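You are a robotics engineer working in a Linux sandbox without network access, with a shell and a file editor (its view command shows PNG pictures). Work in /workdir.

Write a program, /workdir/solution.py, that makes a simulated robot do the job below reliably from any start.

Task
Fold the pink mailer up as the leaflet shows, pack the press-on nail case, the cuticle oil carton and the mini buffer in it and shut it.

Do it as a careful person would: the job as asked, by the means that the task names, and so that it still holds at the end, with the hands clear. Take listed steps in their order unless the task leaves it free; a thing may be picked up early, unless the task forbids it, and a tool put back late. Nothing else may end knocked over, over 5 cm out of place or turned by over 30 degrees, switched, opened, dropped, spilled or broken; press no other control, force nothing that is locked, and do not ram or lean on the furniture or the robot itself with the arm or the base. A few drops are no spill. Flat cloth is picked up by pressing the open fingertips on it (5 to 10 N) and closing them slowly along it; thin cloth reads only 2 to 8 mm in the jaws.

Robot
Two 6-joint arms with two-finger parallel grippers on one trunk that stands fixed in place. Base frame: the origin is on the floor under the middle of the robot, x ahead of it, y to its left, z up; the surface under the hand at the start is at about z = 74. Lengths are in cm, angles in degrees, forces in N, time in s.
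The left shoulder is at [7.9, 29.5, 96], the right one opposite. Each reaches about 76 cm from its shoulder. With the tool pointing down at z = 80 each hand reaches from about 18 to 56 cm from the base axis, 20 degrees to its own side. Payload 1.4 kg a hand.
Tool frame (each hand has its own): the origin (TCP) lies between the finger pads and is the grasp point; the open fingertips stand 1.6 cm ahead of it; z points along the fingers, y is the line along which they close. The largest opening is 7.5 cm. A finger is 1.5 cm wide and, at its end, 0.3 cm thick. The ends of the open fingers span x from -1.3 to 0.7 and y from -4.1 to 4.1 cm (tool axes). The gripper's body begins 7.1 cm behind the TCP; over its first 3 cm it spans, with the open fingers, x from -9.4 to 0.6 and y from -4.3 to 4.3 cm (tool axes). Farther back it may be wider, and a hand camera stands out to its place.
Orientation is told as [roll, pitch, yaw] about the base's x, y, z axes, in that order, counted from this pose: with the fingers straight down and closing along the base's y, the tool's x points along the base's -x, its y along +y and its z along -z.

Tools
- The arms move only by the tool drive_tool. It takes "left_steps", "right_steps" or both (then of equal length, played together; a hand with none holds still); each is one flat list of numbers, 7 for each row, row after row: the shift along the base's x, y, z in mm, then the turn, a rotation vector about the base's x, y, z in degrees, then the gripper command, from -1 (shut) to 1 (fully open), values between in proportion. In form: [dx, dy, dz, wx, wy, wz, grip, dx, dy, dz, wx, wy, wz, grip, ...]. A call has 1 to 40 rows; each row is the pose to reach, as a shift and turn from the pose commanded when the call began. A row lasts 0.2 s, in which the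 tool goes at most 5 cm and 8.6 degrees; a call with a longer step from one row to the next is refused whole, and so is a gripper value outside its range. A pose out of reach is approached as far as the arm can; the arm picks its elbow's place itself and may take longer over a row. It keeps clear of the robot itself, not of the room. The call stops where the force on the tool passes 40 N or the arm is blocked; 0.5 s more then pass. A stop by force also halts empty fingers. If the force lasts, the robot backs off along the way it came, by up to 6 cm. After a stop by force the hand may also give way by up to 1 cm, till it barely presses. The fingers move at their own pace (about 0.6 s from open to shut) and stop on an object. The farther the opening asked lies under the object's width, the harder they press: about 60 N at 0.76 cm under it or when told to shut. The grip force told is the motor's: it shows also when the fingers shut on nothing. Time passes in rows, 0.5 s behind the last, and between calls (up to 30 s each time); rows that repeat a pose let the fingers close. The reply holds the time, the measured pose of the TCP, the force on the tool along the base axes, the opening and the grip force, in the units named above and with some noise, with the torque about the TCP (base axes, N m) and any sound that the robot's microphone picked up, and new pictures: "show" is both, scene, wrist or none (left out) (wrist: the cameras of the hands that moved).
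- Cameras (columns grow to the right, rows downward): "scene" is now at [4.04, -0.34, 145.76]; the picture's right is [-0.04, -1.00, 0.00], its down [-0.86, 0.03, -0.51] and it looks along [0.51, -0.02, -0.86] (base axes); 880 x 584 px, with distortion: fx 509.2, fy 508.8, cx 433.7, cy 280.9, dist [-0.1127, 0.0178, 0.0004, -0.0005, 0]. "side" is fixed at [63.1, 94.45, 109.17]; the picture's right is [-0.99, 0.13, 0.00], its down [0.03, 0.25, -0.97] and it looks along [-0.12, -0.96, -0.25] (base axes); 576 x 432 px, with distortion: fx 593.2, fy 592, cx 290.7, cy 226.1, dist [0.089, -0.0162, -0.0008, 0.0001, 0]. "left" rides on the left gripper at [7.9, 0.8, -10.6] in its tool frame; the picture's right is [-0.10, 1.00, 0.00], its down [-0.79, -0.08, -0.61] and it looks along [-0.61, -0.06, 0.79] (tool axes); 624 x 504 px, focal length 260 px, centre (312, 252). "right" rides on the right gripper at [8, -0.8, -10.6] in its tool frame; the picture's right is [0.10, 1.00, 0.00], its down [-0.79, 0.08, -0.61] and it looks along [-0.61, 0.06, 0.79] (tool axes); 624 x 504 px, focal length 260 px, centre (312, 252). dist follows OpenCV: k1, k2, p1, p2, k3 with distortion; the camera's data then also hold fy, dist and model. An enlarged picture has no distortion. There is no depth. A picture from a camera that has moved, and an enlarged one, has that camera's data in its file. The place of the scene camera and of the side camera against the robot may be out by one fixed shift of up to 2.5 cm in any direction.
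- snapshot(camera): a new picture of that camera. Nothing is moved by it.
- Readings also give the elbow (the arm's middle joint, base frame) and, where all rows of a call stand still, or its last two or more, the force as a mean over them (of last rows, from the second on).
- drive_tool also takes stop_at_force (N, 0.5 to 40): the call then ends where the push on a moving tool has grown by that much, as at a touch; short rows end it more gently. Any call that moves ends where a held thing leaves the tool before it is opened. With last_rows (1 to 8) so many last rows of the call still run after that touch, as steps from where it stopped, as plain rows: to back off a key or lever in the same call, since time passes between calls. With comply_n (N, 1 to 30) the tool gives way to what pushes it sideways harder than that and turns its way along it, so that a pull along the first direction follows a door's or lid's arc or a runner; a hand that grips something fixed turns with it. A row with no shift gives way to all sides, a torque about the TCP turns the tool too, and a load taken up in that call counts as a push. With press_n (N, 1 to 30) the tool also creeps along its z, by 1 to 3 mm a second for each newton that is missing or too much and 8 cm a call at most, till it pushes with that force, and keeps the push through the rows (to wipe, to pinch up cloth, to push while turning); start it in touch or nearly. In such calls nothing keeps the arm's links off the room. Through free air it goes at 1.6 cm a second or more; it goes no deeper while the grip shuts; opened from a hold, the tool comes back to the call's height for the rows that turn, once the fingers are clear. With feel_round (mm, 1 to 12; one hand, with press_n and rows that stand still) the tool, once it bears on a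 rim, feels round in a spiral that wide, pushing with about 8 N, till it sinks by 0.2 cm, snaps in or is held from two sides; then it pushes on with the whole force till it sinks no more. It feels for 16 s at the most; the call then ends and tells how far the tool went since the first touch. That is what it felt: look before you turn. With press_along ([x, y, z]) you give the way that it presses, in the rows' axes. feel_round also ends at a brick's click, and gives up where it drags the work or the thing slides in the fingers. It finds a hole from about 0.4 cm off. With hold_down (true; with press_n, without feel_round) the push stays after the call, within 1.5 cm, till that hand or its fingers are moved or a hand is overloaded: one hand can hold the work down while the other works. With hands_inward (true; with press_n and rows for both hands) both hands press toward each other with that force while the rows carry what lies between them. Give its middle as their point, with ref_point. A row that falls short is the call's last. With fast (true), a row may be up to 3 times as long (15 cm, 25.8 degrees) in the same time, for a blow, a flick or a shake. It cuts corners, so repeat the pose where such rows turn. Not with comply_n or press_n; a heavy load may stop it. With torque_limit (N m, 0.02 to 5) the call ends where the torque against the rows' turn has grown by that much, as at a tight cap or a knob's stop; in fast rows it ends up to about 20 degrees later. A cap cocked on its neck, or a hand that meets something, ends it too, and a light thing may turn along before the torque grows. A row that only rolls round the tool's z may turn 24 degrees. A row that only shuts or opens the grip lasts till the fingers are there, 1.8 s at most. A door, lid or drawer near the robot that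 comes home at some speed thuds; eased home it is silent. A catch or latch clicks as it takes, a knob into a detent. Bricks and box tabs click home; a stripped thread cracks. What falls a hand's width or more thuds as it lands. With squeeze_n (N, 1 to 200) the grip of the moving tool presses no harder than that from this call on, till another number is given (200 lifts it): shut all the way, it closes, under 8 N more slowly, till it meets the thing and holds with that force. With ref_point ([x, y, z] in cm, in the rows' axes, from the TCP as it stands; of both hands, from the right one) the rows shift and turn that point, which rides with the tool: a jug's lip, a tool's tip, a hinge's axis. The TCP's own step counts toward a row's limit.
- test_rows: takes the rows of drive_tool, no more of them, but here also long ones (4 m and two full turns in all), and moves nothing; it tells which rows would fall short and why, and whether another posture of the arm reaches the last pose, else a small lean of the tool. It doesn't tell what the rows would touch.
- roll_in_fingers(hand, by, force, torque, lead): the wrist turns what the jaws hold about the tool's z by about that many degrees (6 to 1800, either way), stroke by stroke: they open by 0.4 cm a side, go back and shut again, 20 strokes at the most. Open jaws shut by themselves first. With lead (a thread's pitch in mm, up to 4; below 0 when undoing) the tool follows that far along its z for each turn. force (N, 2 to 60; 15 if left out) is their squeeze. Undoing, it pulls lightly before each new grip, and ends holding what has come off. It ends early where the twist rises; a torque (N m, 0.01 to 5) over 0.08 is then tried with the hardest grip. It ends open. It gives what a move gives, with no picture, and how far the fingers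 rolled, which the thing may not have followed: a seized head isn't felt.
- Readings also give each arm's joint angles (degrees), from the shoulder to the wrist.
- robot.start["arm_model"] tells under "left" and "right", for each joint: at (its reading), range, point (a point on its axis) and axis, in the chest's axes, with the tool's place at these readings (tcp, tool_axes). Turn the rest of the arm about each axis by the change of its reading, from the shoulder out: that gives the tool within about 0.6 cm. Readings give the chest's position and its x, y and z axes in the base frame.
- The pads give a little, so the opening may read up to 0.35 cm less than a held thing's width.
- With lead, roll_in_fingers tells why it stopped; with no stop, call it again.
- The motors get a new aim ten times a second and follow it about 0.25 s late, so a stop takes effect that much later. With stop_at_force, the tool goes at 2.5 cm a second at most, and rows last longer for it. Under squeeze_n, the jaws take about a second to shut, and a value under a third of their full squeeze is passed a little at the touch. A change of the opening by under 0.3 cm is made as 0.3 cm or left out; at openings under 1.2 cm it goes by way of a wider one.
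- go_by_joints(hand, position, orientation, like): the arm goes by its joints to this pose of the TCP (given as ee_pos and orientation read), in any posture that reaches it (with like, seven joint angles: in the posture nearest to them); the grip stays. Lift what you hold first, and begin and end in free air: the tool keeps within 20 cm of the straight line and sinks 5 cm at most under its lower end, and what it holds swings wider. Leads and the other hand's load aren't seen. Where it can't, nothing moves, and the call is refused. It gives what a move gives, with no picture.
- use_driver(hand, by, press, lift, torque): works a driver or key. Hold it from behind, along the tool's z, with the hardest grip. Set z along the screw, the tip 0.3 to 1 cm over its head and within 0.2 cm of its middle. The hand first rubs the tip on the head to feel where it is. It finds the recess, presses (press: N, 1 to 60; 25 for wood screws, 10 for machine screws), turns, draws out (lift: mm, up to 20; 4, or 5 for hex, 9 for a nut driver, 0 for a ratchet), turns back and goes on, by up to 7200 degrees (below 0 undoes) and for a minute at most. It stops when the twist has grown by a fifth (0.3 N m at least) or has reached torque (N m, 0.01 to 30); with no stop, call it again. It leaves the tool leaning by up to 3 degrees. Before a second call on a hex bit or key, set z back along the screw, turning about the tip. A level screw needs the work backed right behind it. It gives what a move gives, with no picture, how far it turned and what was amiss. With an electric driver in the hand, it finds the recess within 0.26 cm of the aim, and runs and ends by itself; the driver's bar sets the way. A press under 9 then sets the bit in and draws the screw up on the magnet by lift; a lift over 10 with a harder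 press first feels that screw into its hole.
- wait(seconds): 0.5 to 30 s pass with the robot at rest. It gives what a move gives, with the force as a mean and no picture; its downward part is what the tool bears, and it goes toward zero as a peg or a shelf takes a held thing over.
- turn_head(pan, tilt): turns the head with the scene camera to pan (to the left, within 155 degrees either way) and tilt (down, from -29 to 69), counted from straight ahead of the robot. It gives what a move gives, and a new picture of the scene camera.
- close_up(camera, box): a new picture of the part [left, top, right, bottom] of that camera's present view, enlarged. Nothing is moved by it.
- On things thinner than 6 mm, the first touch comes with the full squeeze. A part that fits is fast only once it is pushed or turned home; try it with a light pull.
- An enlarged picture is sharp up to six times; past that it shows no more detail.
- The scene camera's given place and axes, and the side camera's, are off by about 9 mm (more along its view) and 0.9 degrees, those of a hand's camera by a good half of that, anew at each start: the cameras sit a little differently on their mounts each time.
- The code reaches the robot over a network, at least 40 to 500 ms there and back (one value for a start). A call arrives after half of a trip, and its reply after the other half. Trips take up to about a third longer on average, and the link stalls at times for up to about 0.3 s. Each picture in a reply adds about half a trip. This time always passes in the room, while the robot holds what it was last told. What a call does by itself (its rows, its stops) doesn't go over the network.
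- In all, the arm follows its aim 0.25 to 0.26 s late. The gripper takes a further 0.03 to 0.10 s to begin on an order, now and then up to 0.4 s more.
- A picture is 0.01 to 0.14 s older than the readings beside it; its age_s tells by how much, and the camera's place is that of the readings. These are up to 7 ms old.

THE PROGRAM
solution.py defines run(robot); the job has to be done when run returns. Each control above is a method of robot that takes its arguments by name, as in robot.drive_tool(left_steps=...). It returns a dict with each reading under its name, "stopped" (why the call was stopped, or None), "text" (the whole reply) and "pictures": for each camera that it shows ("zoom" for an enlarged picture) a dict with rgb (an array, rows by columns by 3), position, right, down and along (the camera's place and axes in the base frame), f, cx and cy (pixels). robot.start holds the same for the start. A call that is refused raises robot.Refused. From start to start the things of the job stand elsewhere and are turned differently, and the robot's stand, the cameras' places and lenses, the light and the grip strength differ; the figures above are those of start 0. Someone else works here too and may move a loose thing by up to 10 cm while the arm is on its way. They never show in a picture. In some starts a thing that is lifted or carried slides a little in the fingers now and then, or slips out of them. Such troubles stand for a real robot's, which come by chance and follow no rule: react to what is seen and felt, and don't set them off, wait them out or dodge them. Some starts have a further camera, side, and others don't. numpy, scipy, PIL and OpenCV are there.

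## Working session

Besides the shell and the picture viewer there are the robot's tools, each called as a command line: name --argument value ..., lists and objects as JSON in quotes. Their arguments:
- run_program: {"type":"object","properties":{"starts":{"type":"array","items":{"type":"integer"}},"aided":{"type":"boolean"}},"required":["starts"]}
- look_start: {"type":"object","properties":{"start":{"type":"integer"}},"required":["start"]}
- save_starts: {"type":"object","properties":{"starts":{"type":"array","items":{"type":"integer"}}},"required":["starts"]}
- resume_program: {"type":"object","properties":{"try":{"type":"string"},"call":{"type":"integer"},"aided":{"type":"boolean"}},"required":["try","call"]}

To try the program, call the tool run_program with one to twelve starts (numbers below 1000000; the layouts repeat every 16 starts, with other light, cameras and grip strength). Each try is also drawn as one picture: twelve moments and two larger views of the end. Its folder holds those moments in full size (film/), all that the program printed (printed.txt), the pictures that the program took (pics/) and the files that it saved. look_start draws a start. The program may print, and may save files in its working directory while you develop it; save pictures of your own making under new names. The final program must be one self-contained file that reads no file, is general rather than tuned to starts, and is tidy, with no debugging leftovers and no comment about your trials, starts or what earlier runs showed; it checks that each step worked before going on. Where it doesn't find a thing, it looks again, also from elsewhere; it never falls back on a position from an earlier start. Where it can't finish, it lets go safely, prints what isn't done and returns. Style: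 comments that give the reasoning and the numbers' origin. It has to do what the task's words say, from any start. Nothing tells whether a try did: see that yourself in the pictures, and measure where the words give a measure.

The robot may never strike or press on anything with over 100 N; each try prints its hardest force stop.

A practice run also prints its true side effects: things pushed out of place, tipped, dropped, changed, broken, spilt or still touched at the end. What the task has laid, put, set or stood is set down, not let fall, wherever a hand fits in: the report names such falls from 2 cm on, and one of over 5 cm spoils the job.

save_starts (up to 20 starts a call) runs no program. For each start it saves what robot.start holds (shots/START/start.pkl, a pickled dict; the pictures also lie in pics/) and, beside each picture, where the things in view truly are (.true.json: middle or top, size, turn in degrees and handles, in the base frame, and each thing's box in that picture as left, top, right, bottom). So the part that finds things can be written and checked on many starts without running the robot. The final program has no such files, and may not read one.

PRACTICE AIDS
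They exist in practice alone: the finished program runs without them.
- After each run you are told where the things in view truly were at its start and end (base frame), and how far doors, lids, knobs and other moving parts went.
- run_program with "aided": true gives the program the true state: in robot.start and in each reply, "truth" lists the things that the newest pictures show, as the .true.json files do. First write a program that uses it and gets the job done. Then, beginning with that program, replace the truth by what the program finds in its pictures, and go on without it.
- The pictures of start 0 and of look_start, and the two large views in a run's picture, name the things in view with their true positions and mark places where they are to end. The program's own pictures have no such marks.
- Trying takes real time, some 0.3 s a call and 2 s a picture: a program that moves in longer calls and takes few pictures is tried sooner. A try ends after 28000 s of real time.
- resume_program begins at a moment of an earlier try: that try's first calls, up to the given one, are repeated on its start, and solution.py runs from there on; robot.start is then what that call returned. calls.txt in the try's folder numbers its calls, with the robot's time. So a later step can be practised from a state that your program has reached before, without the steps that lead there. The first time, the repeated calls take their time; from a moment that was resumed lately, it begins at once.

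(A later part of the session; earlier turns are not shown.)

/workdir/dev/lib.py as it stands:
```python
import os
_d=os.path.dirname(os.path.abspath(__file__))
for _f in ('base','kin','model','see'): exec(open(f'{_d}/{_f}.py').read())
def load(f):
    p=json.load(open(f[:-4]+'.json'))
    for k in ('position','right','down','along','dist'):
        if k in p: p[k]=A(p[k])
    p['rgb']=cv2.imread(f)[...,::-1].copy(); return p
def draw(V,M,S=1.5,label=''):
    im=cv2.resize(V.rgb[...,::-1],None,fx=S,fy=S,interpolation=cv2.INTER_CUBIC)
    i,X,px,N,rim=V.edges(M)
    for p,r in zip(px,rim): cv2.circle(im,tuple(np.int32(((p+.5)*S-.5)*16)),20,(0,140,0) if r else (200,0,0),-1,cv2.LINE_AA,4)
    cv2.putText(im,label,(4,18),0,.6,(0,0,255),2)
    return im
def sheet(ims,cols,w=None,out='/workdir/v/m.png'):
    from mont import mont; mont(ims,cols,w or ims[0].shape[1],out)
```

```bash
cd /workdir/src; cat j_fold.py k_pack.py
```

```text
# ---------------------------------------------------------------- folding

class Folder(Bench):
    """Bending the creases. Each method ends by measuring what it has bent."""

    def bent(self, state, *names):
        """Expect the creases to spring back from the angles that they have in a state."""
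        rests = {name: np.sign(state.angle[name]) * springs_back_to(abs(state.angle[name])) for name in names}
        self.mailer = self.mailer.but(**{name: max(rest, self.mailer.angle[name], key=abs) for name, rest in rests.items()})

    def flip(self, name, holds, force):
        plan = self.prepare([flip_up(name, force)], holds)
        rig, hand, out = self.rig, plan.hand, self.mailer.crease(name)[1]
        self.look(hand)
        rig.move(hand, plan.steps(self.mailer)[1:2])
        self.look(hand)
        steps = plan.steps(self.mailer)
        rig.settle(hand, steps[1], tries=1)
        rig.go(OTHER[hand], push=-20 * UP + brace(steps))
        with suppress(OutOfReach):
            rig.move(hand, steps[2:], stride=0.35)
        rig.move(hand, [Step(steps[-1].p + 4 * out), Step(steps[0].p + out + 2 * UP)])
        rig.go(OTHER[hand], push=-20 * UP)
        self.bent(steps[-2].mailer, name)
        self.measure(hand, **{name: 10})

    def beside_edge(self, plan):
        """Stand a finger on the table, or at the height of a raised edge, just outside that edge."""
        steps = plan.steps(self.mailer)
        self.rig.move(plan.hand, [steps[0], Step(steps[1].p + 0.8 * UP)])
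        self.rig.move(plan.hand, steps[1:2], stride=0.35)
        if steps[1].push.any():
            self.feel(plan.hand, TABLE, 0.6)
            self.rig.move(plan.hand, [Step(steps[1].p + 0.1 * UP)])
        return steps

    def slip_under(self, hand, steps):
        """A leaning finger that is pushed along the table digs in, so it goes a little above it."""
        self.rig.move(hand, [Step(steps[1].p + 0.7 * UP), Step(steps[2].p + 0.7 * UP), steps[2]], stride=0.7)
        self.rig.settle(hand, steps[2])

    def get_under(self, ways, holds):
        """One hand rocks the mailer back, the other puts a finger under a flat panel, and the first holds the base."""
        rig, plan = self.rig, self.plan(ways, holds)
        hand, other, start = plan.hand, plan.hold.hand, plan.steps(self.mailer)[2]
        rock = alone(self.space, self.mailer, rock_back(), other, body(hand, start.p, start.R, WIDE)[:2], plan.hold.steps(self.mailer)[0].R)
        self.let_go()
        self.park(hand)
        self.approach(rock)
        self.look(other, back=5, lid=8)
        self.approach(plan)
        self.look(hand)
        steps, rocking = self.beside_edge(plan), rock.steps(self.mailer)
        rig.move(other, rocking[:1])
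        rig.move(other, rocking[1:], stride=0.5)
        rig.settle(other, rocking[-1])
        self.slip_under(hand, steps)
        rig.move(other, rocking[1::-1], stride=0.7)
        self.hold(plan.hold, look=False)
        return plan, steps

    def sweep(self, ways, name, holds):
        if self.mailer.angle[name] > 5:
            plan = self.prepare(ways, holds)
            self.look(plan.hand, **{name: 5})
            steps = self.beside_edge(plan)
        else:
            plan, steps = self.get_under(ways, holds)
        rig, hand = self.rig, plan.hand
        rig.go(OTHER[hand], push=-17 * UP + brace(steps))
        rig.move(hand, steps[2:3], stride=0.35, rest=2)
        reached = rig.follow(hand, steps[2:], finger=self.mailer.crease(name)[1])
        self.bent(reached, name)
        # Back the way it came, until the panel has stopped following.
        back = [Step(step.p, step.R) for step in steps[-2:1:-1] if self.mailer.angle[name] - 30 < step.mailer.angle[name] <= reached.angle[name]]
        rig.move(hand, back)
        rig.go(hand, self.hands[hand].aim[0] + 3 * self.mailer.across(name)[0] + 2 * UP)
        rig.go(OTHER[hand], push=-17 * UP)
        # Near its end the front wall presses its ears backward against the side flaps.
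        ears = dict.fromkeys(sorted(carried_by(name) - {name}), 11)
        self.mailer = self.mailer.but(**dict.fromkeys(ears, -15))
        self.measure(hand, **{name: 26}, **ears)

    def back_wall(self):
        plan = self.prepare(Z_FOLDS, [BY_BACK])
        rig, hand = self.rig, plan.hand
        self.look(hand, wingR=6)
        steps = self.grip(plan, 'wingR')
        rig.go(OTHER[hand], push=-21 * UP + brace(steps))
        reached = rig.follow(hand, steps, pace=1.6, most=6)
        self.bent(reached, 'back', 'lid')
        (Q, t), (held, at) = self.mailer.frame('wingR'), steps[-1].mailer.frame('wingR')
        p, R = t + Q @ held.T @ (steps[-1].p - at), Q @ held.T @ steps[-1].R
        back = [step._replace(push=ZERO) for step in steps[::-1] if self.mailer.angle['back'] < step.mailer.angle['back'] < reached.angle['back']]
        rig.move(hand, back + [Step(p, R)], stride=1.5)
        rig.go(hand, jaws=3.5)
        rig.go(hand, p - 6 * R[:, 2])
        rig.go(OTHER[hand], push=-17 * UP)

    def swing(self, name, holds):
        plan = self.prepare([swing_in(name)], holds)
        rig, hand, wall = self.rig, plan.hand, PANELS[name][0]
        self.look(hand, **{name: 6, wall: 6})
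        steps = plan.steps(self.mailer)
        rig.move(hand, steps[:2], stride=1.5)
        reached = rig.follow(hand, steps[1:], pace=1.8, most=2.5)
        self.bent(reached, name)
        back = [Step(step.p, step.R) for step in steps[-2:0:-1] if self.mailer.angle[name] - 35 < step.mailer.angle[name] <= reached.angle[name]]
        rig.move(hand, back, stride=1.5)
        p, R = self.hands[hand].aim
        rig.go(hand, p - 6 * R[:, 2], stride=1.5)
        self.measure(hand, **{name: 24})

    def tilt_for(self, plan, side):
        """The holding hand tilts the mailer by 8 degrees, so that the other can put its finger under the side flap."""
        (p, R), Q, pivot = self.hands[plan.hold.hand].aim, rot(-SIGN[side] * self.mailer.v, 8), self.mailer.at(-SIGN[side] * 9.82, 0)
        self.rig.go(plan.hold.hand, pivot + Q @ (p - pivot), Q @ R, push=-5 * UP, stride=1)
        self.slip_under(plan.hand, plan.steps(self.mailer))
        self.rig.go(plan.hold.hand, p, R, push=-10 * UP, stride=0.7)

    def side_wall(self, side, holds):
        plan = self.prepare([roll_over(side)], holds)
        rig, hand, (outer, _, inner) = self.rig, self.hands[plan.hand], wall_creases(side)
        ears, inward, by_ear = ('fear' + side, 'bear' + side), -SIGN[side] * self.mailer.u, plan.hold.way in AT_EAR.values()
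        # An ear that is left outside could not be put right once the tabs are in.
        self.measure(hand.name, **dict.fromkeys(ears, 20))
        if min(self.mailer.angle[ear] for ear in ears) < 60:
            raise Failed('an ear is not turned in')
        steps = plan.steps(self.mailer)
        rig.move(hand.name, steps[:2], stride=1.2)
        if self.mailer.angle[outer] < 10:
            self.tilt_for(plan, side)
        half = max(len(steps) - 5, 2)
        if half > 2:
            if by_ear and self.mailer.angle[ears[1]] < 95:
                # The flap would jam under an ear that stands out over it, unless that ear's end is lifted.
                self.lean_back(77)
            self.mailer = self.mailer.but(**{name: angle for name, angle in rig.follow(hand.name, steps[2:half + 1], 2, finger=inward).angle.items()
                                             if name in wall_creases(side)})
            if by_ear:
                self.lean_back(89)
            # The wrist has turned far, and its error with it.
            self.measure(hand.name, **{outer: 24, inner: 24})
            if self.mailer.angle[outer] < 60:
                raise Failed('the outer wall did not rise')
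        rig.follow(hand.name, steps[half:-1], 2, 3, inward)
        rig.move(hand.name, steps[-1:], stride=0.4)
        rig.settle(hand.name, steps[-1])
        rig.go(hand.name, jaws=0, rest=3)
        if hand.opening > 2 * CARD:
            self.mailer = self.mailer.but(**dict.fromkeys(wall_creases(side), 90))
        # Under the full squeeze the inner wall can't slide down into its slots.
        rig.go(hand.name, *hand.pose, squeeze_n=10, rest=2)
        rig.go(hand.name, push=-14 * UP, stride=1)
        p, R = hand.pose
        rig.go(hand.name, p, R, stride=1)
        rig.go(hand.name, jaws=2.8, squeeze_n=200, rest=2)
        rig.go(hand.name, p - 7 * R[:, 2])

    def press_tabs(self, side, force):
        plan = self.prepare([press_top(side, force)], [])
        self.look(plan.hand)
        steps = plan.steps(self.mailer)
        self.rig.move(plan.hand, steps[1:2])
        self.rig.settle(plan.hand, steps[1], within=0.12)
        self.touch_down(plan.hand, Step(), steps[2]._replace(p=self.hands[plan.hand].aim[0] - UP))
        self.rig.move(plan.hand, steps[1::-1])

    def twist(self, way, name, rest):
        """Bend a flap of the lid by pinching it and turning the wrist."""
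        plan = self.prepare([way], [AT_FRONT])
        rig, hand = self.rig, plan.hand
        self.look(hand, **{'lid': 8, name: 8})
        steps = self.grip(plan, name)
        self.mailer = self.mailer.but(**{name: rest})
        for step in steps[1:]:
            rig.move(hand, [step], stride=1.2)
        rig.go(hand, jaws=4.5, rest=2)
        rig.go(hand, steps[-1].p - 6 * steps[-1].R[:, 2])
        self.measure(hand, **{'lid': 8, 'wingR': 8, 'wingL': 8, name: 15})

    def hem_tuck(self, holds):
        plan = self.prepare([hem()], holds)
        rig, hand = self.rig, plan.hand
        self.look(hand, lid=6, tuck=6)
        steps = plan.steps(self.mailer)
        rig.move(hand, steps[:2])
        rig.settle(hand, steps[1])
        rig.follow(hand, steps[1:5], pace=1.5, most=3)
        rig.go(hand, jaws=0, rest=3)
        if self.hands[hand].opening < CARD:
            raise Failed('the tuck flap did not lie down')
        # The pinched lid holds the mailer now, and needs the room where the other hand is.
        self.let_go()
        self.park(OTHER[hand])
        self.mailer = steps[-1].mailer
        rig.move(hand, steps[6:-2], stride=1.2)
        # The flap springs up between the fingers and would wedge in jaws that are not wide open.
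        rig.move(hand, steps[-2:-1], stride=0.8, rest=2)
        rig.move(hand, steps[-1:])
        self.measure(hand, lid=15, tuck=12)

    def shut(self, force):
        plan = self.prepare([tuck_in()], [])
        rig, hand = self.rig, self.hands[plan.hand]
        self.look(hand.name, lid=8, tuck=8)
        steps = plan.steps(self.mailer)
        rig.move(hand.name, steps[:2], stride=1)
        rig.settle(hand.name, steps[1])
        rig.move(hand.name, steps[2:7], stride=0.8)
        self.mailer = steps[6].mailer
        self.measure(hand.name, lid=12, tuck=10)
        if self.mailer.angle['lid'] < 25:
            raise Failed('the lid did not follow the fingers')
        # Both fingertips touch, so the angles tell where they are on flap and lid, and with that where the hand is.
        (p, R), tuck = hand.pose, self.mailer.angle['tuck']
        slope = np.degrees(np.arccos(abs(R[:, 1] @ self.mailer.across('lid')[0])))
        spot = (hand.opening - CARD) * sin(vec(slope, tuck - slope)) / sin(tuck)
        off = self.mailer.on('lid', (0, 23.6 - spot[1]), -CARD / 2) - p - fingertip(R, hand.opening, self.mailer.v)
        hand.shift = hand.shift + off - self.mailer.u * (off @ self.mailer.u)
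        for step in list(plan.way.steps(self.mailer, plan.way.turn[plan.i], spot))[7:]:
            rig.move(hand.name, [step], stride=0.8)
        # The flap only catches behind the front wall under a firm push.
        for share in (0.6, 1):
            rig.go(hand.name, push=-share * force * UP, stride=0.8)
        p, R = hand.pose
        rig.move(hand.name, [Step(p, R), Step(p + 11 * UP)], stride=0.7)


# ---------------------------------------------------------------- packing

GOODS = (CASE, CARTON, BUFFER)
# Place and turn in the mailer, or their mirror image. They leave room for the fingers, the tuck flap and the wings.
PLACES = {CASE: (-2.6, 1.8, 0), CARTON: (-1.5, -2.9, 0), BUFFER: (5.7, 0.7, 90)}
SOFT_GRIP = 6
SNUG = 1.0  # just over the floor the carton is moved up to the case, for the tuck flap comes down 1.1 cm inside the front wall


class Packer(Folder):
    """Moving the goods from the tray into the mailer."""

    def __init__(self, robot):
        super().__init__(robot)
        self.tray_home, self.packed = None, {}

    def find_goods(self):
        """Survey the table, and find each of the goods that are still to be packed closely."""
        self.survey()
        view, tray = self.head_view(gaze=self.gaze), self.space.things[TRAY]
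        self.space.things = {TRAY: tray}
        for name in GOODS:
            with suppress(Failed):
                if name not in self.packed:
                    thing, view = self.search(Thing(name, tray.centre + TRAY_FLOOR * UP, 0), view if self.gaze == GAZES[0] else None)
                    around = thing.centre + 10 * vec(list(product((-1, 1), (-1, 1), (0,))))
                    self.space.things[name] = find(self.head_view(around), self.wood, thing, 2)[0]

    def spot(self, name, view, thing, radius, turn=12):
        """A thing where a hand's view shows it, or None. Glare may leave no more of the carton than its end."""
        seen, score = find(view, self.woods[name], thing, radius, turn)
        return seen if score > (0.1 if thing.name == CARTON else 0.2) else None

    def look_at(self, name, thing, radius):
        """Put a hand's pose right by where its camera shows a thing."""
        hand, view = self.hands[name], self.hand_view(name)
        seen = self.spot(name, view, thing, radius)
        if seen:
            turn = rot(UP, np.clip(thing.yaw - seen.yaw, -8, 8))
            hand.shift, hand.turn = hand.shift + thing.centre - view.pivot - turn @ (seen.centre - view.pivot), turn @ hand.turn
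        return bool(seen)

    def in_hand(self, name, thing, p, R):
        """Where a held thing would be if the hand were back at a pose. So a grip off its middle shows, and so does a slide."""
        hand, view = self.hands[name], self.hand_view(name)
        view.turn, view.shift = R @ hand.pose[1].T, p - hand.pose[0]
        if np.abs(hand.opening - thing.size[1:]).min() > 0.7:
            raise Failed(f'the {thing.name} has left the jaws')
        return self.spot(name, view, thing, 2.5, 1) or thing

    def look_in(self, name):
        """Find one of the goods in the mailer, whose walls hide it from the head. It is packed if the lid's flaps pass it."""
        hand = self.prepare([look_in()], []).hand
        view = self.look(hand)
        thing = self.spot(hand, view, Thing(name, self.mailer.at(0, 0, CARD), 0), 9, 90)
        if not thing:
            raise Failed(f'the {name} is not to be seen')
        u, v, _ = self.mailer.local(thing.corners()).T
        self.space.things.pop(name, None)
        if self.mailer.gap('base', thing.centre) < 0.5 and ((np.abs(u).max() < 8.6 and v.min() > -4.2) or not self.can_pick(thing)):
            self.packed[name] = self.mailer.local(thing.centre)
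        return thing

    def drag_tray(self, goal):
        """Fingertips pull the tray by its floor, as nearly from ahead of its middle as they can, so that it keeps its turn."""
        tray = self.space.things[TRAY]
        spots, heading = vec(list(product((-5, -2.5, 0, 2.5, 5), np.arange(-8, 8.1, 4 / 3)))), (unit(goal - tray.centre) @ tray.R)[:2]
        spots = spots[np.argsort(np.abs(spots @ (-heading[1], heading[0])) - 0.3 * spots @ heading)[:22]]
        plan = self.prepare([press_on(spots, 10, [tray.moved(p, tray.yaw) for p in np.linspace(tray.centre, goal, 3)], tray)], [])
        if not self.look_at(plan.hand, tray, 3):
            raise Failed('the tray is not where it was')
        steps = plan.steps(self.mailer)
        self.touch_down(plan.hand, *steps[1:3])
        self.rig.move(plan.hand, steps[3:], stride=1.2)
        self.held = plan
        self.find_goods()

    def can_pick(self, thing):
        plan = choose(self.space, self.mailer, [pick_and_put(thing)], [])
        return plan and plan.room > 0.8

    def fetch_tray(self, name, radius):
        """Draw the tray no farther than brings one of the goods within a radius of a shoulder."""
        things, table = self.space.things, self.space.table
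        tray, thing = things[TRAY], things[name]
        self.tray_home = tray.centre if self.tray_home is None else self.tray_home

        def cost(shift):
            X = np.concatenate([tray.underside() + k * shift for k in (0.5, 1)])
            room = min(table.map.read(table.free, X).min(), table.map.read(table.inside, X).min() + 1,
                       *[self.mailer.gap(panel, X + UP).min() - 5 for panel in PANELS])
            reach = min(norm((thing.centre + shift - foot)[:2]) for foot in FOOT.values())
            return norm(shift) + 4 * max(reach - radius, 0) + 20 * max(1 - room, 0)
        shift = min(vec(list(product(range(-30, 11, 2), range(-20, 21, 2), (0,)))), key=cost)
        if norm(shift) < 2 or tray.gap(thing.centre) > 0:
            raise Failed(f'no hand gets at the {name}')
        self.drag_tray(tray.centre + shift)

    def goals_for(self, name):
        u, v, yaw = PLACES[name]
        sides = [np.sign(self.packed[CASE][0] * PLACES[CASE][0])] if CASE in self.packed else (1, -1)
        return [(side * u, v, yaw + half) for side in sides for half in (0, 180)]

    def lower(self, name, step, offsets, push):
        """Come down to a pose by way of offsets from it. Friction sends the hand sideways as it sets off, so it is put right at each."""
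        hand = self.hands[name]
        self.rig.move(name, [Step(step.p + offsets[0], step.R)], stride=0.8)
        for offset in offsets[1:]:
            lack = np.clip(step.p + offset - hand.pose[0], (-1.4, -1.4, -4), 1.4)
            self.rig.go(name, hand.aim[0] + lack, push=-push * UP * (offset is offsets[-1]), stride=0.4)

    def pick(self, plan, thing):
        """Gives the pose in which the jaws closed."""
        rig, hand, steps = self.rig, self.hands[plan.hand], plan.steps(self.mailer)
        seen = self.look_at(hand.name, thing, 3)
        rig.move(hand.name, steps[1:2], stride=1.5)
        if not self.look_at(hand.name, thing, 2 if seen else 3):
            raise Failed(f'the {thing.name} is not where it was')
        self.lower(hand.name, steps[2], [2.3 * UP, 1.8 * UP, ZERO], 3)
        if self.feel(hand.name, thing.centre[2], 1.0) < -1.3:
            raise Failed(f'a finger came down on the {thing.name}')
        rig.go(hand.name, hand.aim[0] + (steps[3].p[2] + 0.1 - hand.aim[0][2]) * UP)
        rig.go(hand.name, jaws=0, squeeze_n=SOFT_GRIP, rest=4)
        if np.abs(hand.opening - thing.size[1:]).min() > 0.7:
            raise Failed(f'the jaws missed the {thing.name}')
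        p, R = hand.pose
        self.space.things.pop(thing.name, None)
        self.space.loads[hand.name] = (thing.underside() - p) @ R
        rig.go(hand.name, p + 2.8 * UP, stride=0.8)
        return p, R

    def put(self, plan, thing, p, R):
        hand, steps = self.hands[plan.hand], plan.steps(self.mailer)
        # It stays low until it is beside the mailer, so that it would not fall far.
        beside = self.mailer.at(19 * np.sign(self.mailer.local(p)[0]), -1, steps[5].p[2] - TABLE)
        if self.space.room(hand.name, beside[None], steps[4].R[None], hand.opening, self.mailer)[0] > 1 and norm(p - self.mailer.centre) > 22:
            self.travel(hand.name, beside, steps[4].R)
        self.travel(hand.name, steps[4].p, steps[4].R)
        self.look(hand.name)
        off = (self.in_hand(hand.name, thing, p, R).centre - p) @ R - (thing.centre - steps[3].p) @ steps[3].R
        step = Step(steps[6].p - steps[6].R @ (off * (1, 0, 1)), steps[6].R)
        self.rig.go(hand.name, step.p + 7.2 * UP, step.R)
        self.set_down(hand.name, step, SNUG * self.mailer.v * (thing.name == CARTON))

    def set_down(self, name, step, aside=ZERO):
        """Lower what a hand holds until it bears on what is under it, and only then let go."""
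        rig, hand = self.rig, self.hands[name]
        self.lower(name, step, [3.2 * UP, 2.2 * UP] + [0.8 * UP, 0.7 * UP + aside] * bool(aside.any()) + [aside], 2.5)
        if hand.pose[0][2] > step.p[2] + 2.3:
            raise Failed('what the hand holds has caught on something')
        rig.go(name, jaws=hand.opening + 1.0, push=-1.5 * UP, rest=2)
        self.space.loads = {}
        rig.go(name, hand.aim[0] + 8 * UP, stride=1)

    def pack(self, name):
        self.find_goods()
        thing = self.space.things.get(name)
        if not thing or self.mailer.gap('base', thing.centre) < 0.5:
            thing = self.look_in(name)
        if name in self.packed:
            return
        way = pick_and_put(thing, self.goals_for(name))
        if self.mailer.gap('base', thing.centre) > 0.5:
            if not self.can_pick(thing):
                return self.fetch_tray(name, 49)
            if best_stand(self.space, self.mailer, FOR_PACKING, [({}, [way], [])])[0] < -2:
                return self.fetch_tray(name, 44)
            self.stand(FOR_PACKING, [({}, [way], [])])
        plan = self.prepare([way], [])
        p, R = self.pick(plan, thing)
        try:
            self.put(plan, thing, p, R)
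        except Failed:
            if self.space.loads and self.hands[plan.hand].opening > 1:
                self.travel(plan.hand, p + 3.2 * UP, R)
                self.set_down(plan.hand, Step(p, R))
            raise
        self.look_in(name)
```

```bash
cd /workdir/src; cat l_job.py; cat lib.py dry.py; cat lg tt; nproc; free -g
```

```text
# ---------------------------------------------------------------- the job

# The arms are short and their wrists turn little, so each stage has its own best place and turn for the base (x, y, yaw).
FOR_WING = {'R': (36, -12, -135), 'L': (32, -11, -88)}
FOR_WALLS, FOR_SIDES, FOR_PACKING, FOR_LID = (38, -12, -135), (41, -11, -84), (37, -9, -90), (37, -7, -158)
UPRIGHT_WING, TURNED_EAR = 78, 74
TRIES = 7
EARS = ('fearR', 'bearR', 'fearL', 'bearL')
HOLDS = {'fearR': [AT_FRONT], 'bearR': [AT_EAR['L']], 'fearL': [AT_FRONT], 'bearL': [AT_EAR['R']], 'L': [AT_EAR['R']], 'R': [AT_SIDE['L']]}


def wing_sweeps(name, rest):
    """A finger that fits under a low wing may lack the reach to fold it right over. Then it first raises it for a better one."""
    return [sweep_over(name, 168, 10.6, rest)] + [sweep_over(name, 85, 10.6, rest, 1.3)] * (rest < 35)


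def wing_works(mailer, side):
    name, holds = 'wing' + side, [ON_LID[side]]
    rest = mailer.angle[name]
    return ([({}, [flip_up(name, 12)], holds)] * (rest < 7)
            + [({name: angle}, wing_sweeps(name, angle), holds) for angle in {max(rest, 14), max(rest, 40)}])


def side_works(side):
    ears = dict.fromkeys(EARS, 90)
    return [(ears, [roll_over(side)], HOLDS[side]), ({**ears, **dict.fromkeys(wall_creases(side), 90)}, [press_top(side, 14)], [])]


def side_doubts(side):
    return {'outer' + side: 24, 'inner' + side: 24, 'back': 10, 'front': 4}


FRONT_WORKS = [({'back': 78, 'lid': -55}, ways, holds) for ways, holds in (([sweep_over('front', FRONT_BEND, 19, 0)], [BY_FRONT]), ([rock_back()], []))]


class Job(Packer):
    """The steps of the leaflet. The wings are bent first, because they are the only handles that the flat blank has."""

    def __init__(self, robot):
        super().__init__(robot)
        self.clicks, self.presses = dict.fromkeys(SIGN, 0), dict.fromkeys(SIGN, 0)
        self.flips, self.shuts = dict.fromkeys(SIGN, 0), 0

    def raise_wing(self):
        """The blank is hard to turn before it has a handle, so the wing that has more room as it lies comes first."""
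        def task(side):
            return (*FOR_WING[side][:2], FOR_WING[side][2] if handles(self.mailer) else self.mailer.yaw), wing_works(self.mailer, side)

        def merit(side):
            return best_stand(self.space, self.mailer, *task(side))[0] + 0.1 * (side == 'L') + self.mailer.angle['wing' + side]
        sides = [side for side in SIGN if self.mailer.angle['wing' + side] <= UPRIGHT_WING]
        side = sides[0] if len(sides) == 1 else max(sides, key=merit)
        name = 'wing' + side
        self.stand(*task(side))
        for _ in range(2):
            if self.mailer.angle[name] < 7:
                self.flips[side] += 1
                self.flip(name, [ON_LID[side]], (9, 11, 13, 15)[self.flips[side] % 4])
        if self.mailer.angle[name] >= 7:
            self.sweep(wing_sweeps(name, self.mailer.angle[name]), name, [ON_LID[side]])

    def raise_back(self):
        self.stand(FOR_WALLS, [({}, Z_FOLDS, [BY_BACK])] + FRONT_WORKS)
        self.back_wall()
        self.survey(back=15, lid=15)

    def raise_front(self):
        self.stand(FOR_WALLS, FRONT_WORKS)
        self.sweep([sweep_over('front', FRONT_BEND, 19, self.mailer.angle['front'])], 'front', [BY_FRONT])

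    def turn_ear(self, name):
        """The place is chosen for the ears that are still to come too, which saves sliding."""
        later = [ear for ear in EARS if self.mailer.angle[ear] <= TURNED_EAR]
        self.stand(FOR_SIDES, [(dict.fromkeys(later[:k], 90), [swing_in(ear)], HOLDS[ear]) for k, ear in enumerate(later)] + side_works('L')[:1])
        self.swing(name, HOLDS[name])

    def close_side(self, side):
        clicks = self.rig.clicks
        try:
            if self.mailer.stands(side):
                self.presses[side] += 1
                self.press_tabs(side, 9 + 5 * self.presses[side])
            else:
                self.stand(FOR_SIDES, side_works(side), 0.9)
                # Once the walls are locked, an ear that stands out over the flap can't give way to it.
                for ear in EARS[:2] if side == 'R' and self.mailer.angle['outerR'] < 20 else ():
                    if self.mailer.angle[ear] < 82:
                        self.swing(ear, HOLDS[side])
                self.side_wall(side, HOLDS[side])
        finally:
            self.clicks[side] += self.rig.clicks - clicks
        self.survey(**side_doubts(side))
        if self.clicks[side] > 1:
            self.mailer = self.mailer.but(**dict.fromkeys(wall_creases(side), 90)).settled()

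    def ease_wing(self, name):
        """A wing that leans inward is in the tuck flap's way."""
        self.stand(self.mailer.pose, [({}, [EASE_WING[name]], [AT_FRONT])])
        self.twist(EASE_WING[name], name, 88)

    def fold_tuck(self):
        # On an upright lid the hand pushes straight down, and the mailer needs no holding.
        holds = [AT_FRONT] * (self.mailer.angle['lid'] < -25 or self.mailer.angle['tuck'] < 45)
        self.stand(FOR_LID, [({}, [BEND_TUCK], holds)] * (self.mailer.angle['tuck'] < 45) + [({'tuck': 55}, [hem()], holds)])
        if self.mailer.angle['tuck'] < 45:
            self.twist(BEND_TUCK, 'tuck', 65)
        if self.mailer.angle['tuck'] >= 45:
            self.hem_tuck(holds)

    def close_lid(self):
        if self.mailer.angle['tuck'] < 76 or self.mailer.angle['lid'] < -25:
            return self.fold_tuck()
        self.stand(FOR_LID, [({}, [tuck_in()], [])])
        self.shuts += 1
        self.shut(min(21 + 4 * self.shuts, 33))
        self.mailer = self.mailer.but(lid=90, tuck=90)
        self.survey(lid=25, tuck=10)

    def stages(self):
        """Lists of steps. A step is a name, whether it is done, the work, and the creases in doubt if that breaks off."""
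        def bent(name, least):
            return lambda: self.mailer.angle[name] > least

        def side_wall(side):
            # Each of its two tabs clicks as it goes home.
            return ('roll the side walls in', lambda: self.mailer.stands(side) and max(self.clicks[side], self.presses[side]) > 1,
                    partial(self.close_side, side), side_doubts(side))
        yield [('find the mailer', lambda: self.mailer is not None, self.survey, {})]
        yield [('bend the wings', lambda some=some: some(self.mailer.angle['wing' + side] > UPRIGHT_WING for side in SIGN),
                self.raise_wing, {'wingR': 26, 'wingL': 26}) for some in (any, all)]
        yield [('raise the back wall', bent('back', 52), self.raise_back, {'back': 20, 'lid': 20, 'wingR': 10})]
        yield [('raise the front wall', bent('front', 70), self.raise_front, {'front': 26, 'fearR': 11, 'fearL': 11})]
        yield [('turn the ears in', bent(ear, TURNED_EAR), partial(self.turn_ear, ear), {'back': 10, ear: 24}) for ear in EARS] + [side_wall('L')]
        yield [side_wall('R')]
        yield [('pack the ' + name, lambda name=name: name in self.packed, partial(self.pack, name), {}) for name in GOODS]
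        yield [('put the tray back', lambda: self.tray_home is None or norm(self.space.things[TRAY].centre - self.tray_home) < 2.5,
                lambda: self.drag_tray(self.tray_home), {})]
        yield [*(('set the wings square', lambda name=name: self.mailer.angle[name] < 95.5 or self.mailer.angle['lid'] > -25,
                  partial(self.ease_wing, name), {'lid': 10, name: 10}) for name in EASE_WING),
               ('fold the tuck flap', bent('tuck', 80), self.fold_tuck, {'lid': 22, 'tuck': 25})]
        yield [('shut the lid', bent('lid', 83), self.close_lid, {'lid': 30, 'tuck': 20})]

    def recover(self, creases):
        for _ in range(3):
            try:
                self.back_off()
                self.space.things = {name: thing for name, thing in self.space.things.items() if name == TRAY}
                self.survey(**creases)
                return
            except Failed as trouble:
                print(f'While getting clear: {trouble}.')

    def attempt(self, text, work, creases):
        """After any trouble, get clear and look at everything again."""
        try:
            work()
        except Failed as trouble:
            print(f'Trying to {text}: {trouble}.')
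            self.recover(creases)

    def finish(self, stage):
        """Work at the first step that is not done, for a later look may show that an earlier one has failed."""
        tries = [0] * len(stage)
        while True:
            k = next((k for k, (_, done, *_) in enumerate(stage) if not done()), None)
            if k is None or tries[k] == TRIES:
                return [] if k is None else stage[k:]
            tries[k] += 1
            self.attempt(stage[k][0], *stage[k][2:])

    def do(self):
        stages = list(self.stages())
        for k, stage in enumerate(stages):
            left = self.finish(stage)
            if left:
                self.recover({})
                print('Not done: ' + ', '.join(dict.fromkeys(text for text, *_ in sum(stages[k + 1:], left))) + '.')
                return
        print('The mailer is folded, packed and shut.')


def run(robot):
    Job(robot).do()
import glob as _g, json, os, sys, time, pickle
for _f in sorted(_g.glob('/workdir/src/[a-p]_*.py')): exec(compile(open(_f).read(), _f, 'exec'))
np.set_printoptions(precision=2, suppress=True, linewidth=200)
def load(f):
    p=json.load(open(f[:-4]+'.json'))
    for k in ('position','right','down','along','dist'):
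        if k in p: p[k]=vec(p[k])
    p['rgb']=cv2.imread(f)[...,::-1].copy(); return p
def sheet(ims,cols,w=None,out='/workdir/v/m.png'):
    sys.path.append('/workdir/dev'); from mont import mont; mont(ims,cols,w or ims[0].shape[1],out)
def why(S,M,way,top=3,hands=HANDS):
    steps=list(way.steps(M,way.turn,way.spot))
    for h in hands:
        rows=[]
        for i in range(len(way.turn)):
            c={}
            for k,st in enumerate(steps):
                X,r,m=body(h,st.p[i],st.R[i],st.jaws); q=ik(h,st.p[i],st.R[i])[0]; lim=np.minimum(q-RANGES[:,0],RANGES[:,1]-q)
                d={('J%d'%(lim.argmin()+1) if lim.min()<=m+1e-6 else 'reach'):((m-3)/5,'')}
                off=np.maximum(CHEST[0]-X,X-CHEST[1])
                G={'chest':norm(np.maximum(off,0))+np.minimum(off.max(-1),0),'table':X[:,2]-TABLE+way.allowance('table')}
                G.update({'thing%d'%n:t.gap(X) for n,t in enumerate([S.table,*S.things.values()])})
                G.update({n:(st.mailer.gap(n,X)+way.allowance(n)-r)*WORTH+r for n in PANELS if st.mailer.outline(n)[:,2].max()>TABLE+.5})
                for n,g in G.items(): b=(g-r).argmin(); d[n]=((g-r)[b],str(BALLS[b,:3].round()).replace('. ',' ') if b<len(BALLS) else 'arm')
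                for n,(v,b) in d.items():
                    if n not in c or v<c[n][0]: c[n]=(v,k,b)
            w=sorted(c.items(),key=lambda e:e[1][0])[:3]; rows.append((w[0][1][0],i,w))
        for v,i,w in sorted(rows,key=lambda e:-e[0])[:top]:
            R=M.R.T@steps[1].R[i]; print('  ',h[0],i,'z',R[:,2].round(1),'x',R[:,0].round(1),way.spot[i],*[f'{n} {a:.1f}@{k}{b}' for n,(a,k,b) in w])
def top(p,z=74):
    X,Y=np.meshgrid(np.arange(105,10,-1/2),np.arange(62,-72,-1/2),indexing='ij')
    m=project(p,np.stack([X,Y,0*X+z],-1).reshape(-1,3)).reshape(*X.shape,2)
    return lambda im:cv2.remap(im,np.float32(m),None,1)
def shot(s,cam='scene',run=102): return load(sorted(_g.glob(f'/workdir/runs/{run}_start{s}/pics/*{cam}.png'))[-1])
def truth(s): return {t['name']:t for t in json.load(open(f'/workdir/shots/{s}/pics/000_scene.true.json'))['things']}
SET=(0,1,2,3,4,5,6,7,8,11,12,14)
def headview(p):
    v=View(p); cv2.fillPoly(v.blind,[np.int32(project(p,vec([(18,y,85.4) for y in range(-45,46,5)]+[(0,45,85.4),(0,-45,85.4)])))],1); return v
def survey(s):
    v=headview(shot(s)); w=v.wood=wood_colour(v); M,q=find(v,w,Mailer((45,-5),0),40); M,f=fit(v,M,turn=.6,shift=1.5,place=9,yaw=9)
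    tray,qt=find(v,w,Thing(TRAY,vec(55,5,TABLE),0),40,90); return v,M,tray,Table(v,w,M,tray),(q,f,qt)

def state(run,n):
    import zlib,base64
    src=open('/workdir/src/z_debug.py').read(); exec(src[src.index('def holds_table'):src.index('class Quit')],globals())
    st=pickle.loads(zlib.decompress(base64.b64decode(pickle.load(open(f'/workdir/runs/{run}/state.pkl','rb'))[n])))
    j=Job.__new__(Job); j.__dict__.update(dec(st['job'])); return j
def view(run,n):
    src=open('/workdir/src/z_debug.py').read(); exec(src[src.index('SHORT='):src.index('LOG=')]+src[src.index('def holds_table'):src.index('class Quit')],globals())
    f=n if isinstance(n,str) else _g.glob(f'/workdir/runs/{run}/view{n:04d}*.pkl')[0]
    d=pickle.load(open(f,'rb')); v=View({**d['cam'],'rgb':cv2.imdecode(d['jpg'],1)[...,::-1].copy()},d['pivot']); v.turn,v.shift,v.wood=d['turn'],d['shift'],d['wood']
    v.blind=np.float32(np.unpackbits(d['blind'])[:v.pink.size].reshape(v.pink.shape)); v.M=dec(d['M']); v.truth=T=d['T']
    if T: m=T['pink mailer']; v.T=Mailer(m['centre'],m['yaw'],**{SHORT[''.join(w[0] for w in n.split()[2:])]:t['now'] for n,t in T.items() if 'now' in t and n.startswith('pink mailer')})
    return v
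def draw(v,M):
    im=v.rgb[...,::-1].copy(); im[v.blind>0]=im[v.blind>0]*.7; i,X,px,N,rim,*_=v.edges(M)
    for p,r in zip(px,rim): cv2.circle(im,tuple(np.int32(p*16)),20,(0,140,0) if r else (200,0,0),-1,cv2.LINE_AA,4)
    return im
def tabim(v,tab):
    im=np.uint8(np.dstack([tab.map.of(v,v.rgb[...,k]) for k in (2,1,0)])); im[tab.free<0,2]=255; im[tab.inside<0]//=2; return im[::-1,::-1][20:215].copy()
_state=state
def state(run,n):
    j=_state(run,n); j.space.__dict__.setdefault('bias',{h:np.zeros(6) for h in HANDS}); return j
from lib import *
from multiprocessing import Pool
import glob
class D(Job):
    def __init__(s,n):
        s.out=f'{n}:'; s.clicks,s.presses,s.flips=(dict.fromkeys(SIGN,0) for _ in range(3)); s.rig=type('R',(),{'clicks':0})
        f=sorted(glob.glob(f'/workdir/runs/1??_start{n}/view0003h.pkl'))
        v=view(None,f[-1]) if f else headview(shot(n)); v.turn,v.shift=np.eye(3),ZERO; w=wood_colour(v)
        M=fit(v,find(v,w,Mailer((45,-5),0),40)[0],turn=.6,shift=1.5,place=9,yaw=9)[0]; tray=find(v,w,Thing(TRAY,vec(55,5,TABLE),0),40,90)[0]
        s.mailer=M; s.space=Space(); s.space.table=Table(v,w,M,tray); s.space.things={TRAY:tray}
        s.goods={k:find(v,w,Thing(k,tray.centre+TRAY_FLOOR*UP,0),13)[0] for k in GOODS}
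    def set(s,tag,ways,holds,**a):
        p=s.plan(ways,holds); s.out+=f' {tag}'+(f'={p.room:.1f}' if p.room<.8 else ''); s.mailer=s.mailer.but(**a).settled(); return p
    def survey(s,**k): pass
    def let_go(s): pass
    def park(s,n): pass
    def hold(s,plan): M=s.mailer=s.mailer.moved(plan.steps(s.mailer)[-1].mailer.centre,plan.steps(s.mailer)[-1].mailer.yaw); s.out+=f' {plan.hand[0]}{"" if plan.way.pinched else "p"}({M.centre[0]:.0f},{M.centre[1]:.0f},{M.yaw:.0f})'
    def flip(s,n,h,f): s.set('f'+n[-1],[flip_up(n,f)],h,**{n:17})
    def sweep(s,w,n,h):
        p=s.plan(w,h); s.set(n[0]+n[-1],w,h,**{n:82 if n=='front' else 93 if p.way is w[0] else 48})
    def back_wall(s): s.set('Z',Z_FOLDS,[BY_BACK],back=58,lid=-58)
    def swing(s,n,h): s.set(n[0]+n[-1],[swing_in(n)],h,**{n:92})
    def side_wall(s,k,h): s.set('S'+k,[roll_over(k)],h,**dict.fromkeys(wall_creases(k),90)); s.rig.clicks+=2
    def find_goods(s): s.space.things.update(s.goods)
    def prepare(s,w,h): return s.set('P',w,h)
    def pick(s,*a): pass
    def put(s,plan,t): g=plan.way.spot[plan.i]; s.goods[t.name]=t.moved(s.mailer.at(*g[2:4],CARD),s.mailer.yaw+g[4])
    def look_at(s,*a): return False
    def drag_tray(s,goal):
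        try: super().drag_tray(goal)
        except Failed as e:
            if 'room' in str(e): raise
        t=s.space.things[TRAY]; d=goal-t.centre; s.out+=f'tray{d[:2].round()}'
        for k,g in s.goods.items():
            if not s.is_packed(k): s.goods[k]=g.moved(g.centre+d,g.yaw)
        s.space.things[TRAY]=t.moved(goal,t.yaw); s.find_goods()
    def twist(s,w,n,r): s.set('T',[w],[AT_FRONT],**{n:r})
    def hem_tuck(s,h): s.set('H',[hem()],h,tuck=95,lid=2)
    shuts=0
    def shut(s,f): s.set('C',[tuck_in()],[])
    def attempt(s,text,work,c):
        try: work()
        except Failed as e: s.out+=f' FAIL[{text}: {e}]'; raise
def dry(n):
    d=D(n); t0=time.time()
    try:
        for st in d.stages(): d.finish(st)
    except Failed: pass
    return d.out+f' {time.time()-t0:.0f}s'
if __name__=='__main__':
    with Pool(2) as P:
        for o in P.imap(dry,[int(a) for a in sys.argv[1:]] or range(15)): print(o,flush=True)
#!/bin/bash
# lg RUN [from [to]] : log without routine looks
awk -v a=${2:-0} -v b=${3:-99999} '{n=($1=="=="||$1==">>")?$2:$1; if(n+0>0)m=n+0} m>=a&&m<=b' /workdir/runs/$1/log.txt | grep -vE "^[0-9]+ (feel|look . by[01]\.. [^~{]*$)" | sed -E 's/ hand out of reach.*row [0-9]+://; s/ by([0-9.]+) \[[^]]*\]\[[^]]*\]/ \1/; s/ d\[[^]]*\]-?[0-2]( |$)/ /; s/(PLAN [a-z_]+ [-0-9.]+ .) .*(\| .).*/\1\2/; s/\(([0-9]+)s, t=[0-9]+\)/\1s/' | sed -E 's/ (top|inner)[RL]~90.[0-9]+//g' | cut -c1-${W:-150}
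#!/bin/bash
W=${W:-150} ./tr $1 $2 $3 | sed -E 's/\] \[[^]]*\] push/] p/; s/tip//; s/ p\[-?0 -?0 -?0\]//' | grep -v '^$'
2
               total        used        free      shared  buff/cache   available
Mem:               3           0           3           0           0           3
Swap:              0           0           0
```

```bash
cd /workdir/src; for s in 0 1 3 4 5 6 7 8 9 10 12 13; do echo -n "$s: "; grep -E "^==" /workdir/runs/119_start$s/log.txt | tail -1; done; W=170 ./lg 119_start13 0 680 | grep -v "look"
```

```text
0: == 344 turn the ears in (1425s, t=809)
1: == 437 turn the ears in (1904s, t=1088)
3: == 492 turn the ears in (2550s, t=1287)
4: == 274 raise the front wall (1176s, t=696)
5: == 343 turn the ears in (1792s, t=878)
6: == 328 turn the ears in (1539s, t=862)
7: == 222 raise the front wall (717s, t=476)
8: == 458 turn the ears in (2176s, t=1072)
9: == 353 turn the ears in (1327s, t=756)
10: == 238 raise the front wall (1239s, t=634)
12: == 375 turn the ears in (1832s, t=981)
13: == 875 shut the lid (3272s, t=1781)
== 0 find the mailer 0s
3 stock {x=34.6 y=-12.1 yaw=-148}
== 3 bend the wings 8s
3 PLAN flip_up 2.5 r| l
19 measure r 0.2 wingR~0/-0 
19 PLAN flip_up 2.5 r| l
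31 measure r 0.4 wingR~0/0 {y=-12.9 yaw=-143}
== 31 bend the wings 239s
31 PLAN flip_up 2.5 r| l
43 measure r 0.4 wingR~0/0 {y=-14.1 yaw=-136}
43 PLAN flip_up 2.5 r| l
54 measure r 0.4 wingR~14/18 {wingR=18}
54 PLAN sweep_over 2.5 r| l
68-77 follow wingR 168/168 [5.3 -4.2 4.3] {wingR=168}
82 measure r 0.5 wingR~87/86 {wingR=86}
== 82 bend the wings 448s
90 grip wingR 0.22
96 stock {x=32.7 y=-12.9 yaw=-91}
101 grip wingR 0.22
107 stock {x=31.3}
107 PLAN flip_up 2.4 l| r
123 measure l 0.3 wingL~16/16 {wingL=16}
123 PLAN sweep_over 2.2 l| r
130-135 follow wingL 85/82 [-10.1 -10.7 -0.3] {lid=3 wingL=82}
140 measure l 0.4 wingL~43/40 {lid=0 wingL=40}
== 140 bend the wings 616s
140 PLAN sweep_over 2.5 l| r
146-154 follow wingL 168/172 [-9.1 -6.7 4.9] {wingL=172}
159 measure l 0.4 wingR~76/86 wingL~91/91 {wingL=91}
== 159 bend the wings 661s
159 PLAN sweep_over 2.5 r| l
172-179 follow wingR 168/172 [4.5 -10.9 3.9] {wingR=172}
184 measure r 0.4 wingR~97/94 {wingR=94}
== 184 raise the back wall 721s
193 grip wingR 0.22
199 stock {x=36.9 yaw=-168}
206 grip wingR 0.22
213 stock {y=-14.1}
213 PLAN z_fold 2.0 r| l
224 grip wingR 0.22
225-234 follow back 80/51 lid -66/-12 wingR 80/84 [3.7 23.2 17.3] {back=51 lid=-12 wingR=84}
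243 stock back~21/20 lid~0/-4 {back=20 lid=-4 wingR=94}
== 243 raise the back wall 1084s
243 PLAN z_fold 2.5 r| l
255 grip wingR 0.22
256-265 follow back 140/138 lid -116/-117 wingR 80/80 [2.8 3.7 12.3] {back=138 lid=-117 bearR=-6 wingR=80}
274 stock back~62/60 lid~-62/-61 {back=60 lid=-61 bearR=-1 wingR=94}
== 274 raise the front wall 1194s
274 PLAN sweep_over 1.3 l| r
292-297 follow front 45/20 [0 -9.2 -8.2] {front=20 back=56 lid=-54}
302 measure l 0.6 front~8/7 back~62/56 lid~-62/-54 fearR~0/0 fearL~-7/0 {front=7}
== 302 raise the front wall 1259s
312 grip wingR 0.22
318 stock front~0/7 {x=39.6 y=-15.0 yaw=-131}
318 PLAN sweep_over 1.9 l| r
>> 343 stopped in row 3 (right hand): the force on the tool passed its limit at 40 N (the readings are from after the stop); the commanded pose is now the me
Trying to raise the front wall: the left hand stopped: stopped in row 3 (right hand): the force on the tool passed its limit at 40 N (the readings are from after the stop
359 stock front~47/48 fearR~0/0 fearL~0/0 {front=48 wingL=79}
== 359 raise the front wall 1528s
359 PLAN sweep_over 1.3 l| r
370-382 follow front 156/154 [-4 -14.8 20.6] {front=154 fearR=-55 fearL=-49}
387 measure l 0.1 front~87/85 fearR~-27/-27 fearL~-23/-24 {front=85 fearR=-27 fearL=-24}
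== 387 turn the ears in 1614s
394 grip front 0.22
400 stock {front=89 back=51 lid=-60 x=42.3 y=-12.0 yaw=-80}
400 PLAN swing_in 1.1 r| l
406 grip front 0.22
409-418 follow fearR 170/168 [1.9 7 -1.4] {front=92 fearR=168}
422 measure r 0.3 fearR~86/87 {fearR=87}
== 422 turn the ears in 1756s
422 PLAN swing_in 1.4 r| l
431 grip bearL 0.22
435-445 follow bearR 170/151 [2.7 -7.1 2.7] {back=87 bearR=151 bearL=-12 x=44.7 yaw=-65 TILT 2}
449 measure r 0.0 fearR~87/68 bearR~97/80 bearL~0/-10 d[-2.5 0.4]-14 {front=86 fearR=68 bearR=80 TILT 2}
Trying to turn the ears in: the right hand does not see the mailer where it was.
465 stock back~62/61 fearR~93/68 bearR~77/80 {back=61 bearL=0 outerL=0 x=44.0 yaw=-70}
== 465 turn the ears in 1902s
471 grip front 0.22
477 stock fearR~94/68 {front=89 back=58 yaw=-80}
477 PLAN swing_in 1.7 l| r
483 grip front 0.22
486-497 follow fearL 170/166 [3.7 7.6 -1.4] {fearL=166 x=43.3}
501 measure l 0.6 fearR~90/68 fearL~100/128 {fearL=128}
== 501 turn the ears in 2022s
501 PLAN swing_in 1.7 l| r
509 grip bearR 0.22
513-522 follow bearL 170/171 [-5.6 -5.8 2.9] {bearL=171}
526 measure l 0.3 fearR~86/68 fearL~100/69 bearL~91/90 {fearL=69 bearL=90}
== 526 roll the side walls in 2121s
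526 PLAN roll_over 1.9 l| r
529 measure l 0.5 fearR~62/68 fearL~81/69 bearL~94/90 {front=85}
536-547 follow outerL 84/89 topL 38/22 innerL 38/5 [-0.8 0.4 3.9] {back=76 bearR=95 fearL=89 outerL=89 topL=22 innerL=5 y=-14.9 yaw=-72 TILT 1}
550 measure l 1.7 fearR~62/68 fearL~83/90 outerL~90/90 topL~10/21 innerL~10/4 d[-0.1 0.4]-3 {back=88}
550-556 follow outerL 90/90 topL 75/89 innerL 75/71 [1.8 1.9 2.5] {topL=89 innerL=71}
>> 560 heard: click, click
569 stock front~90/88 back~90/89 outerL~90/90 {front=88 bearR=80 topL=81 innerL=99 yaw=-75}
== 569 turn the ears in 2291s
569 PLAN swing_in 1.3 r| l
575 grip front 0.22
578-586 follow fearR 170/172 [4.5 7.6 -1] {fearR=172}
590 measure r 0.5 fearR~93/95 {fearR=95}
== 590 roll the side walls in 2362s
600 grip front 0.22
606 stock fearR~101/95 {x=40.1 y=-12.4 yaw=-90}
606 PLAN swing_in 1.7 r| l
611 grip outerL 0.86
614-619 follow bearR 170/161 [2.2 -7 4] {bearR=161}
623 measure r 0.3 bearR~86/85 {fearR=92 bearR=85}
623 PLAN roll_over 1.5 r| l
626 measure r 0.8 fearR~95/92 bearR~88/85 wingL~71/79 
630-641 follow outerR 84/90 topR 38/42 innerR 38/11 [0.7 0.1 6] {bearR=90 outerR=90 topR=42 innerR=11}
643 measure r 1.4 outerR~89/90 topR~31/42 innerR~31/11 
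643-648 follow outerR 90/89 topR 75/98 innerR 75/53 [-1.3 -0 5.2] {topR=98 innerR=53}
663 stock front~90/90 back~90/89 outerR~90/90 {fearR=90 topR=79 innerR=100 y=-11.7}
== 663 roll the side walls in 2606s
663 PLAN press_top 2.5 r [9.5 0] z[0 0 -1] x[-0.9 -0.5 0]
>> 670 heard: click, click
675 stock front~90/90 back~90/89 outerR~90/90 {topR=90 innerR=90}
== 675 pack the press-on nail case 2635s
677 stock 
```

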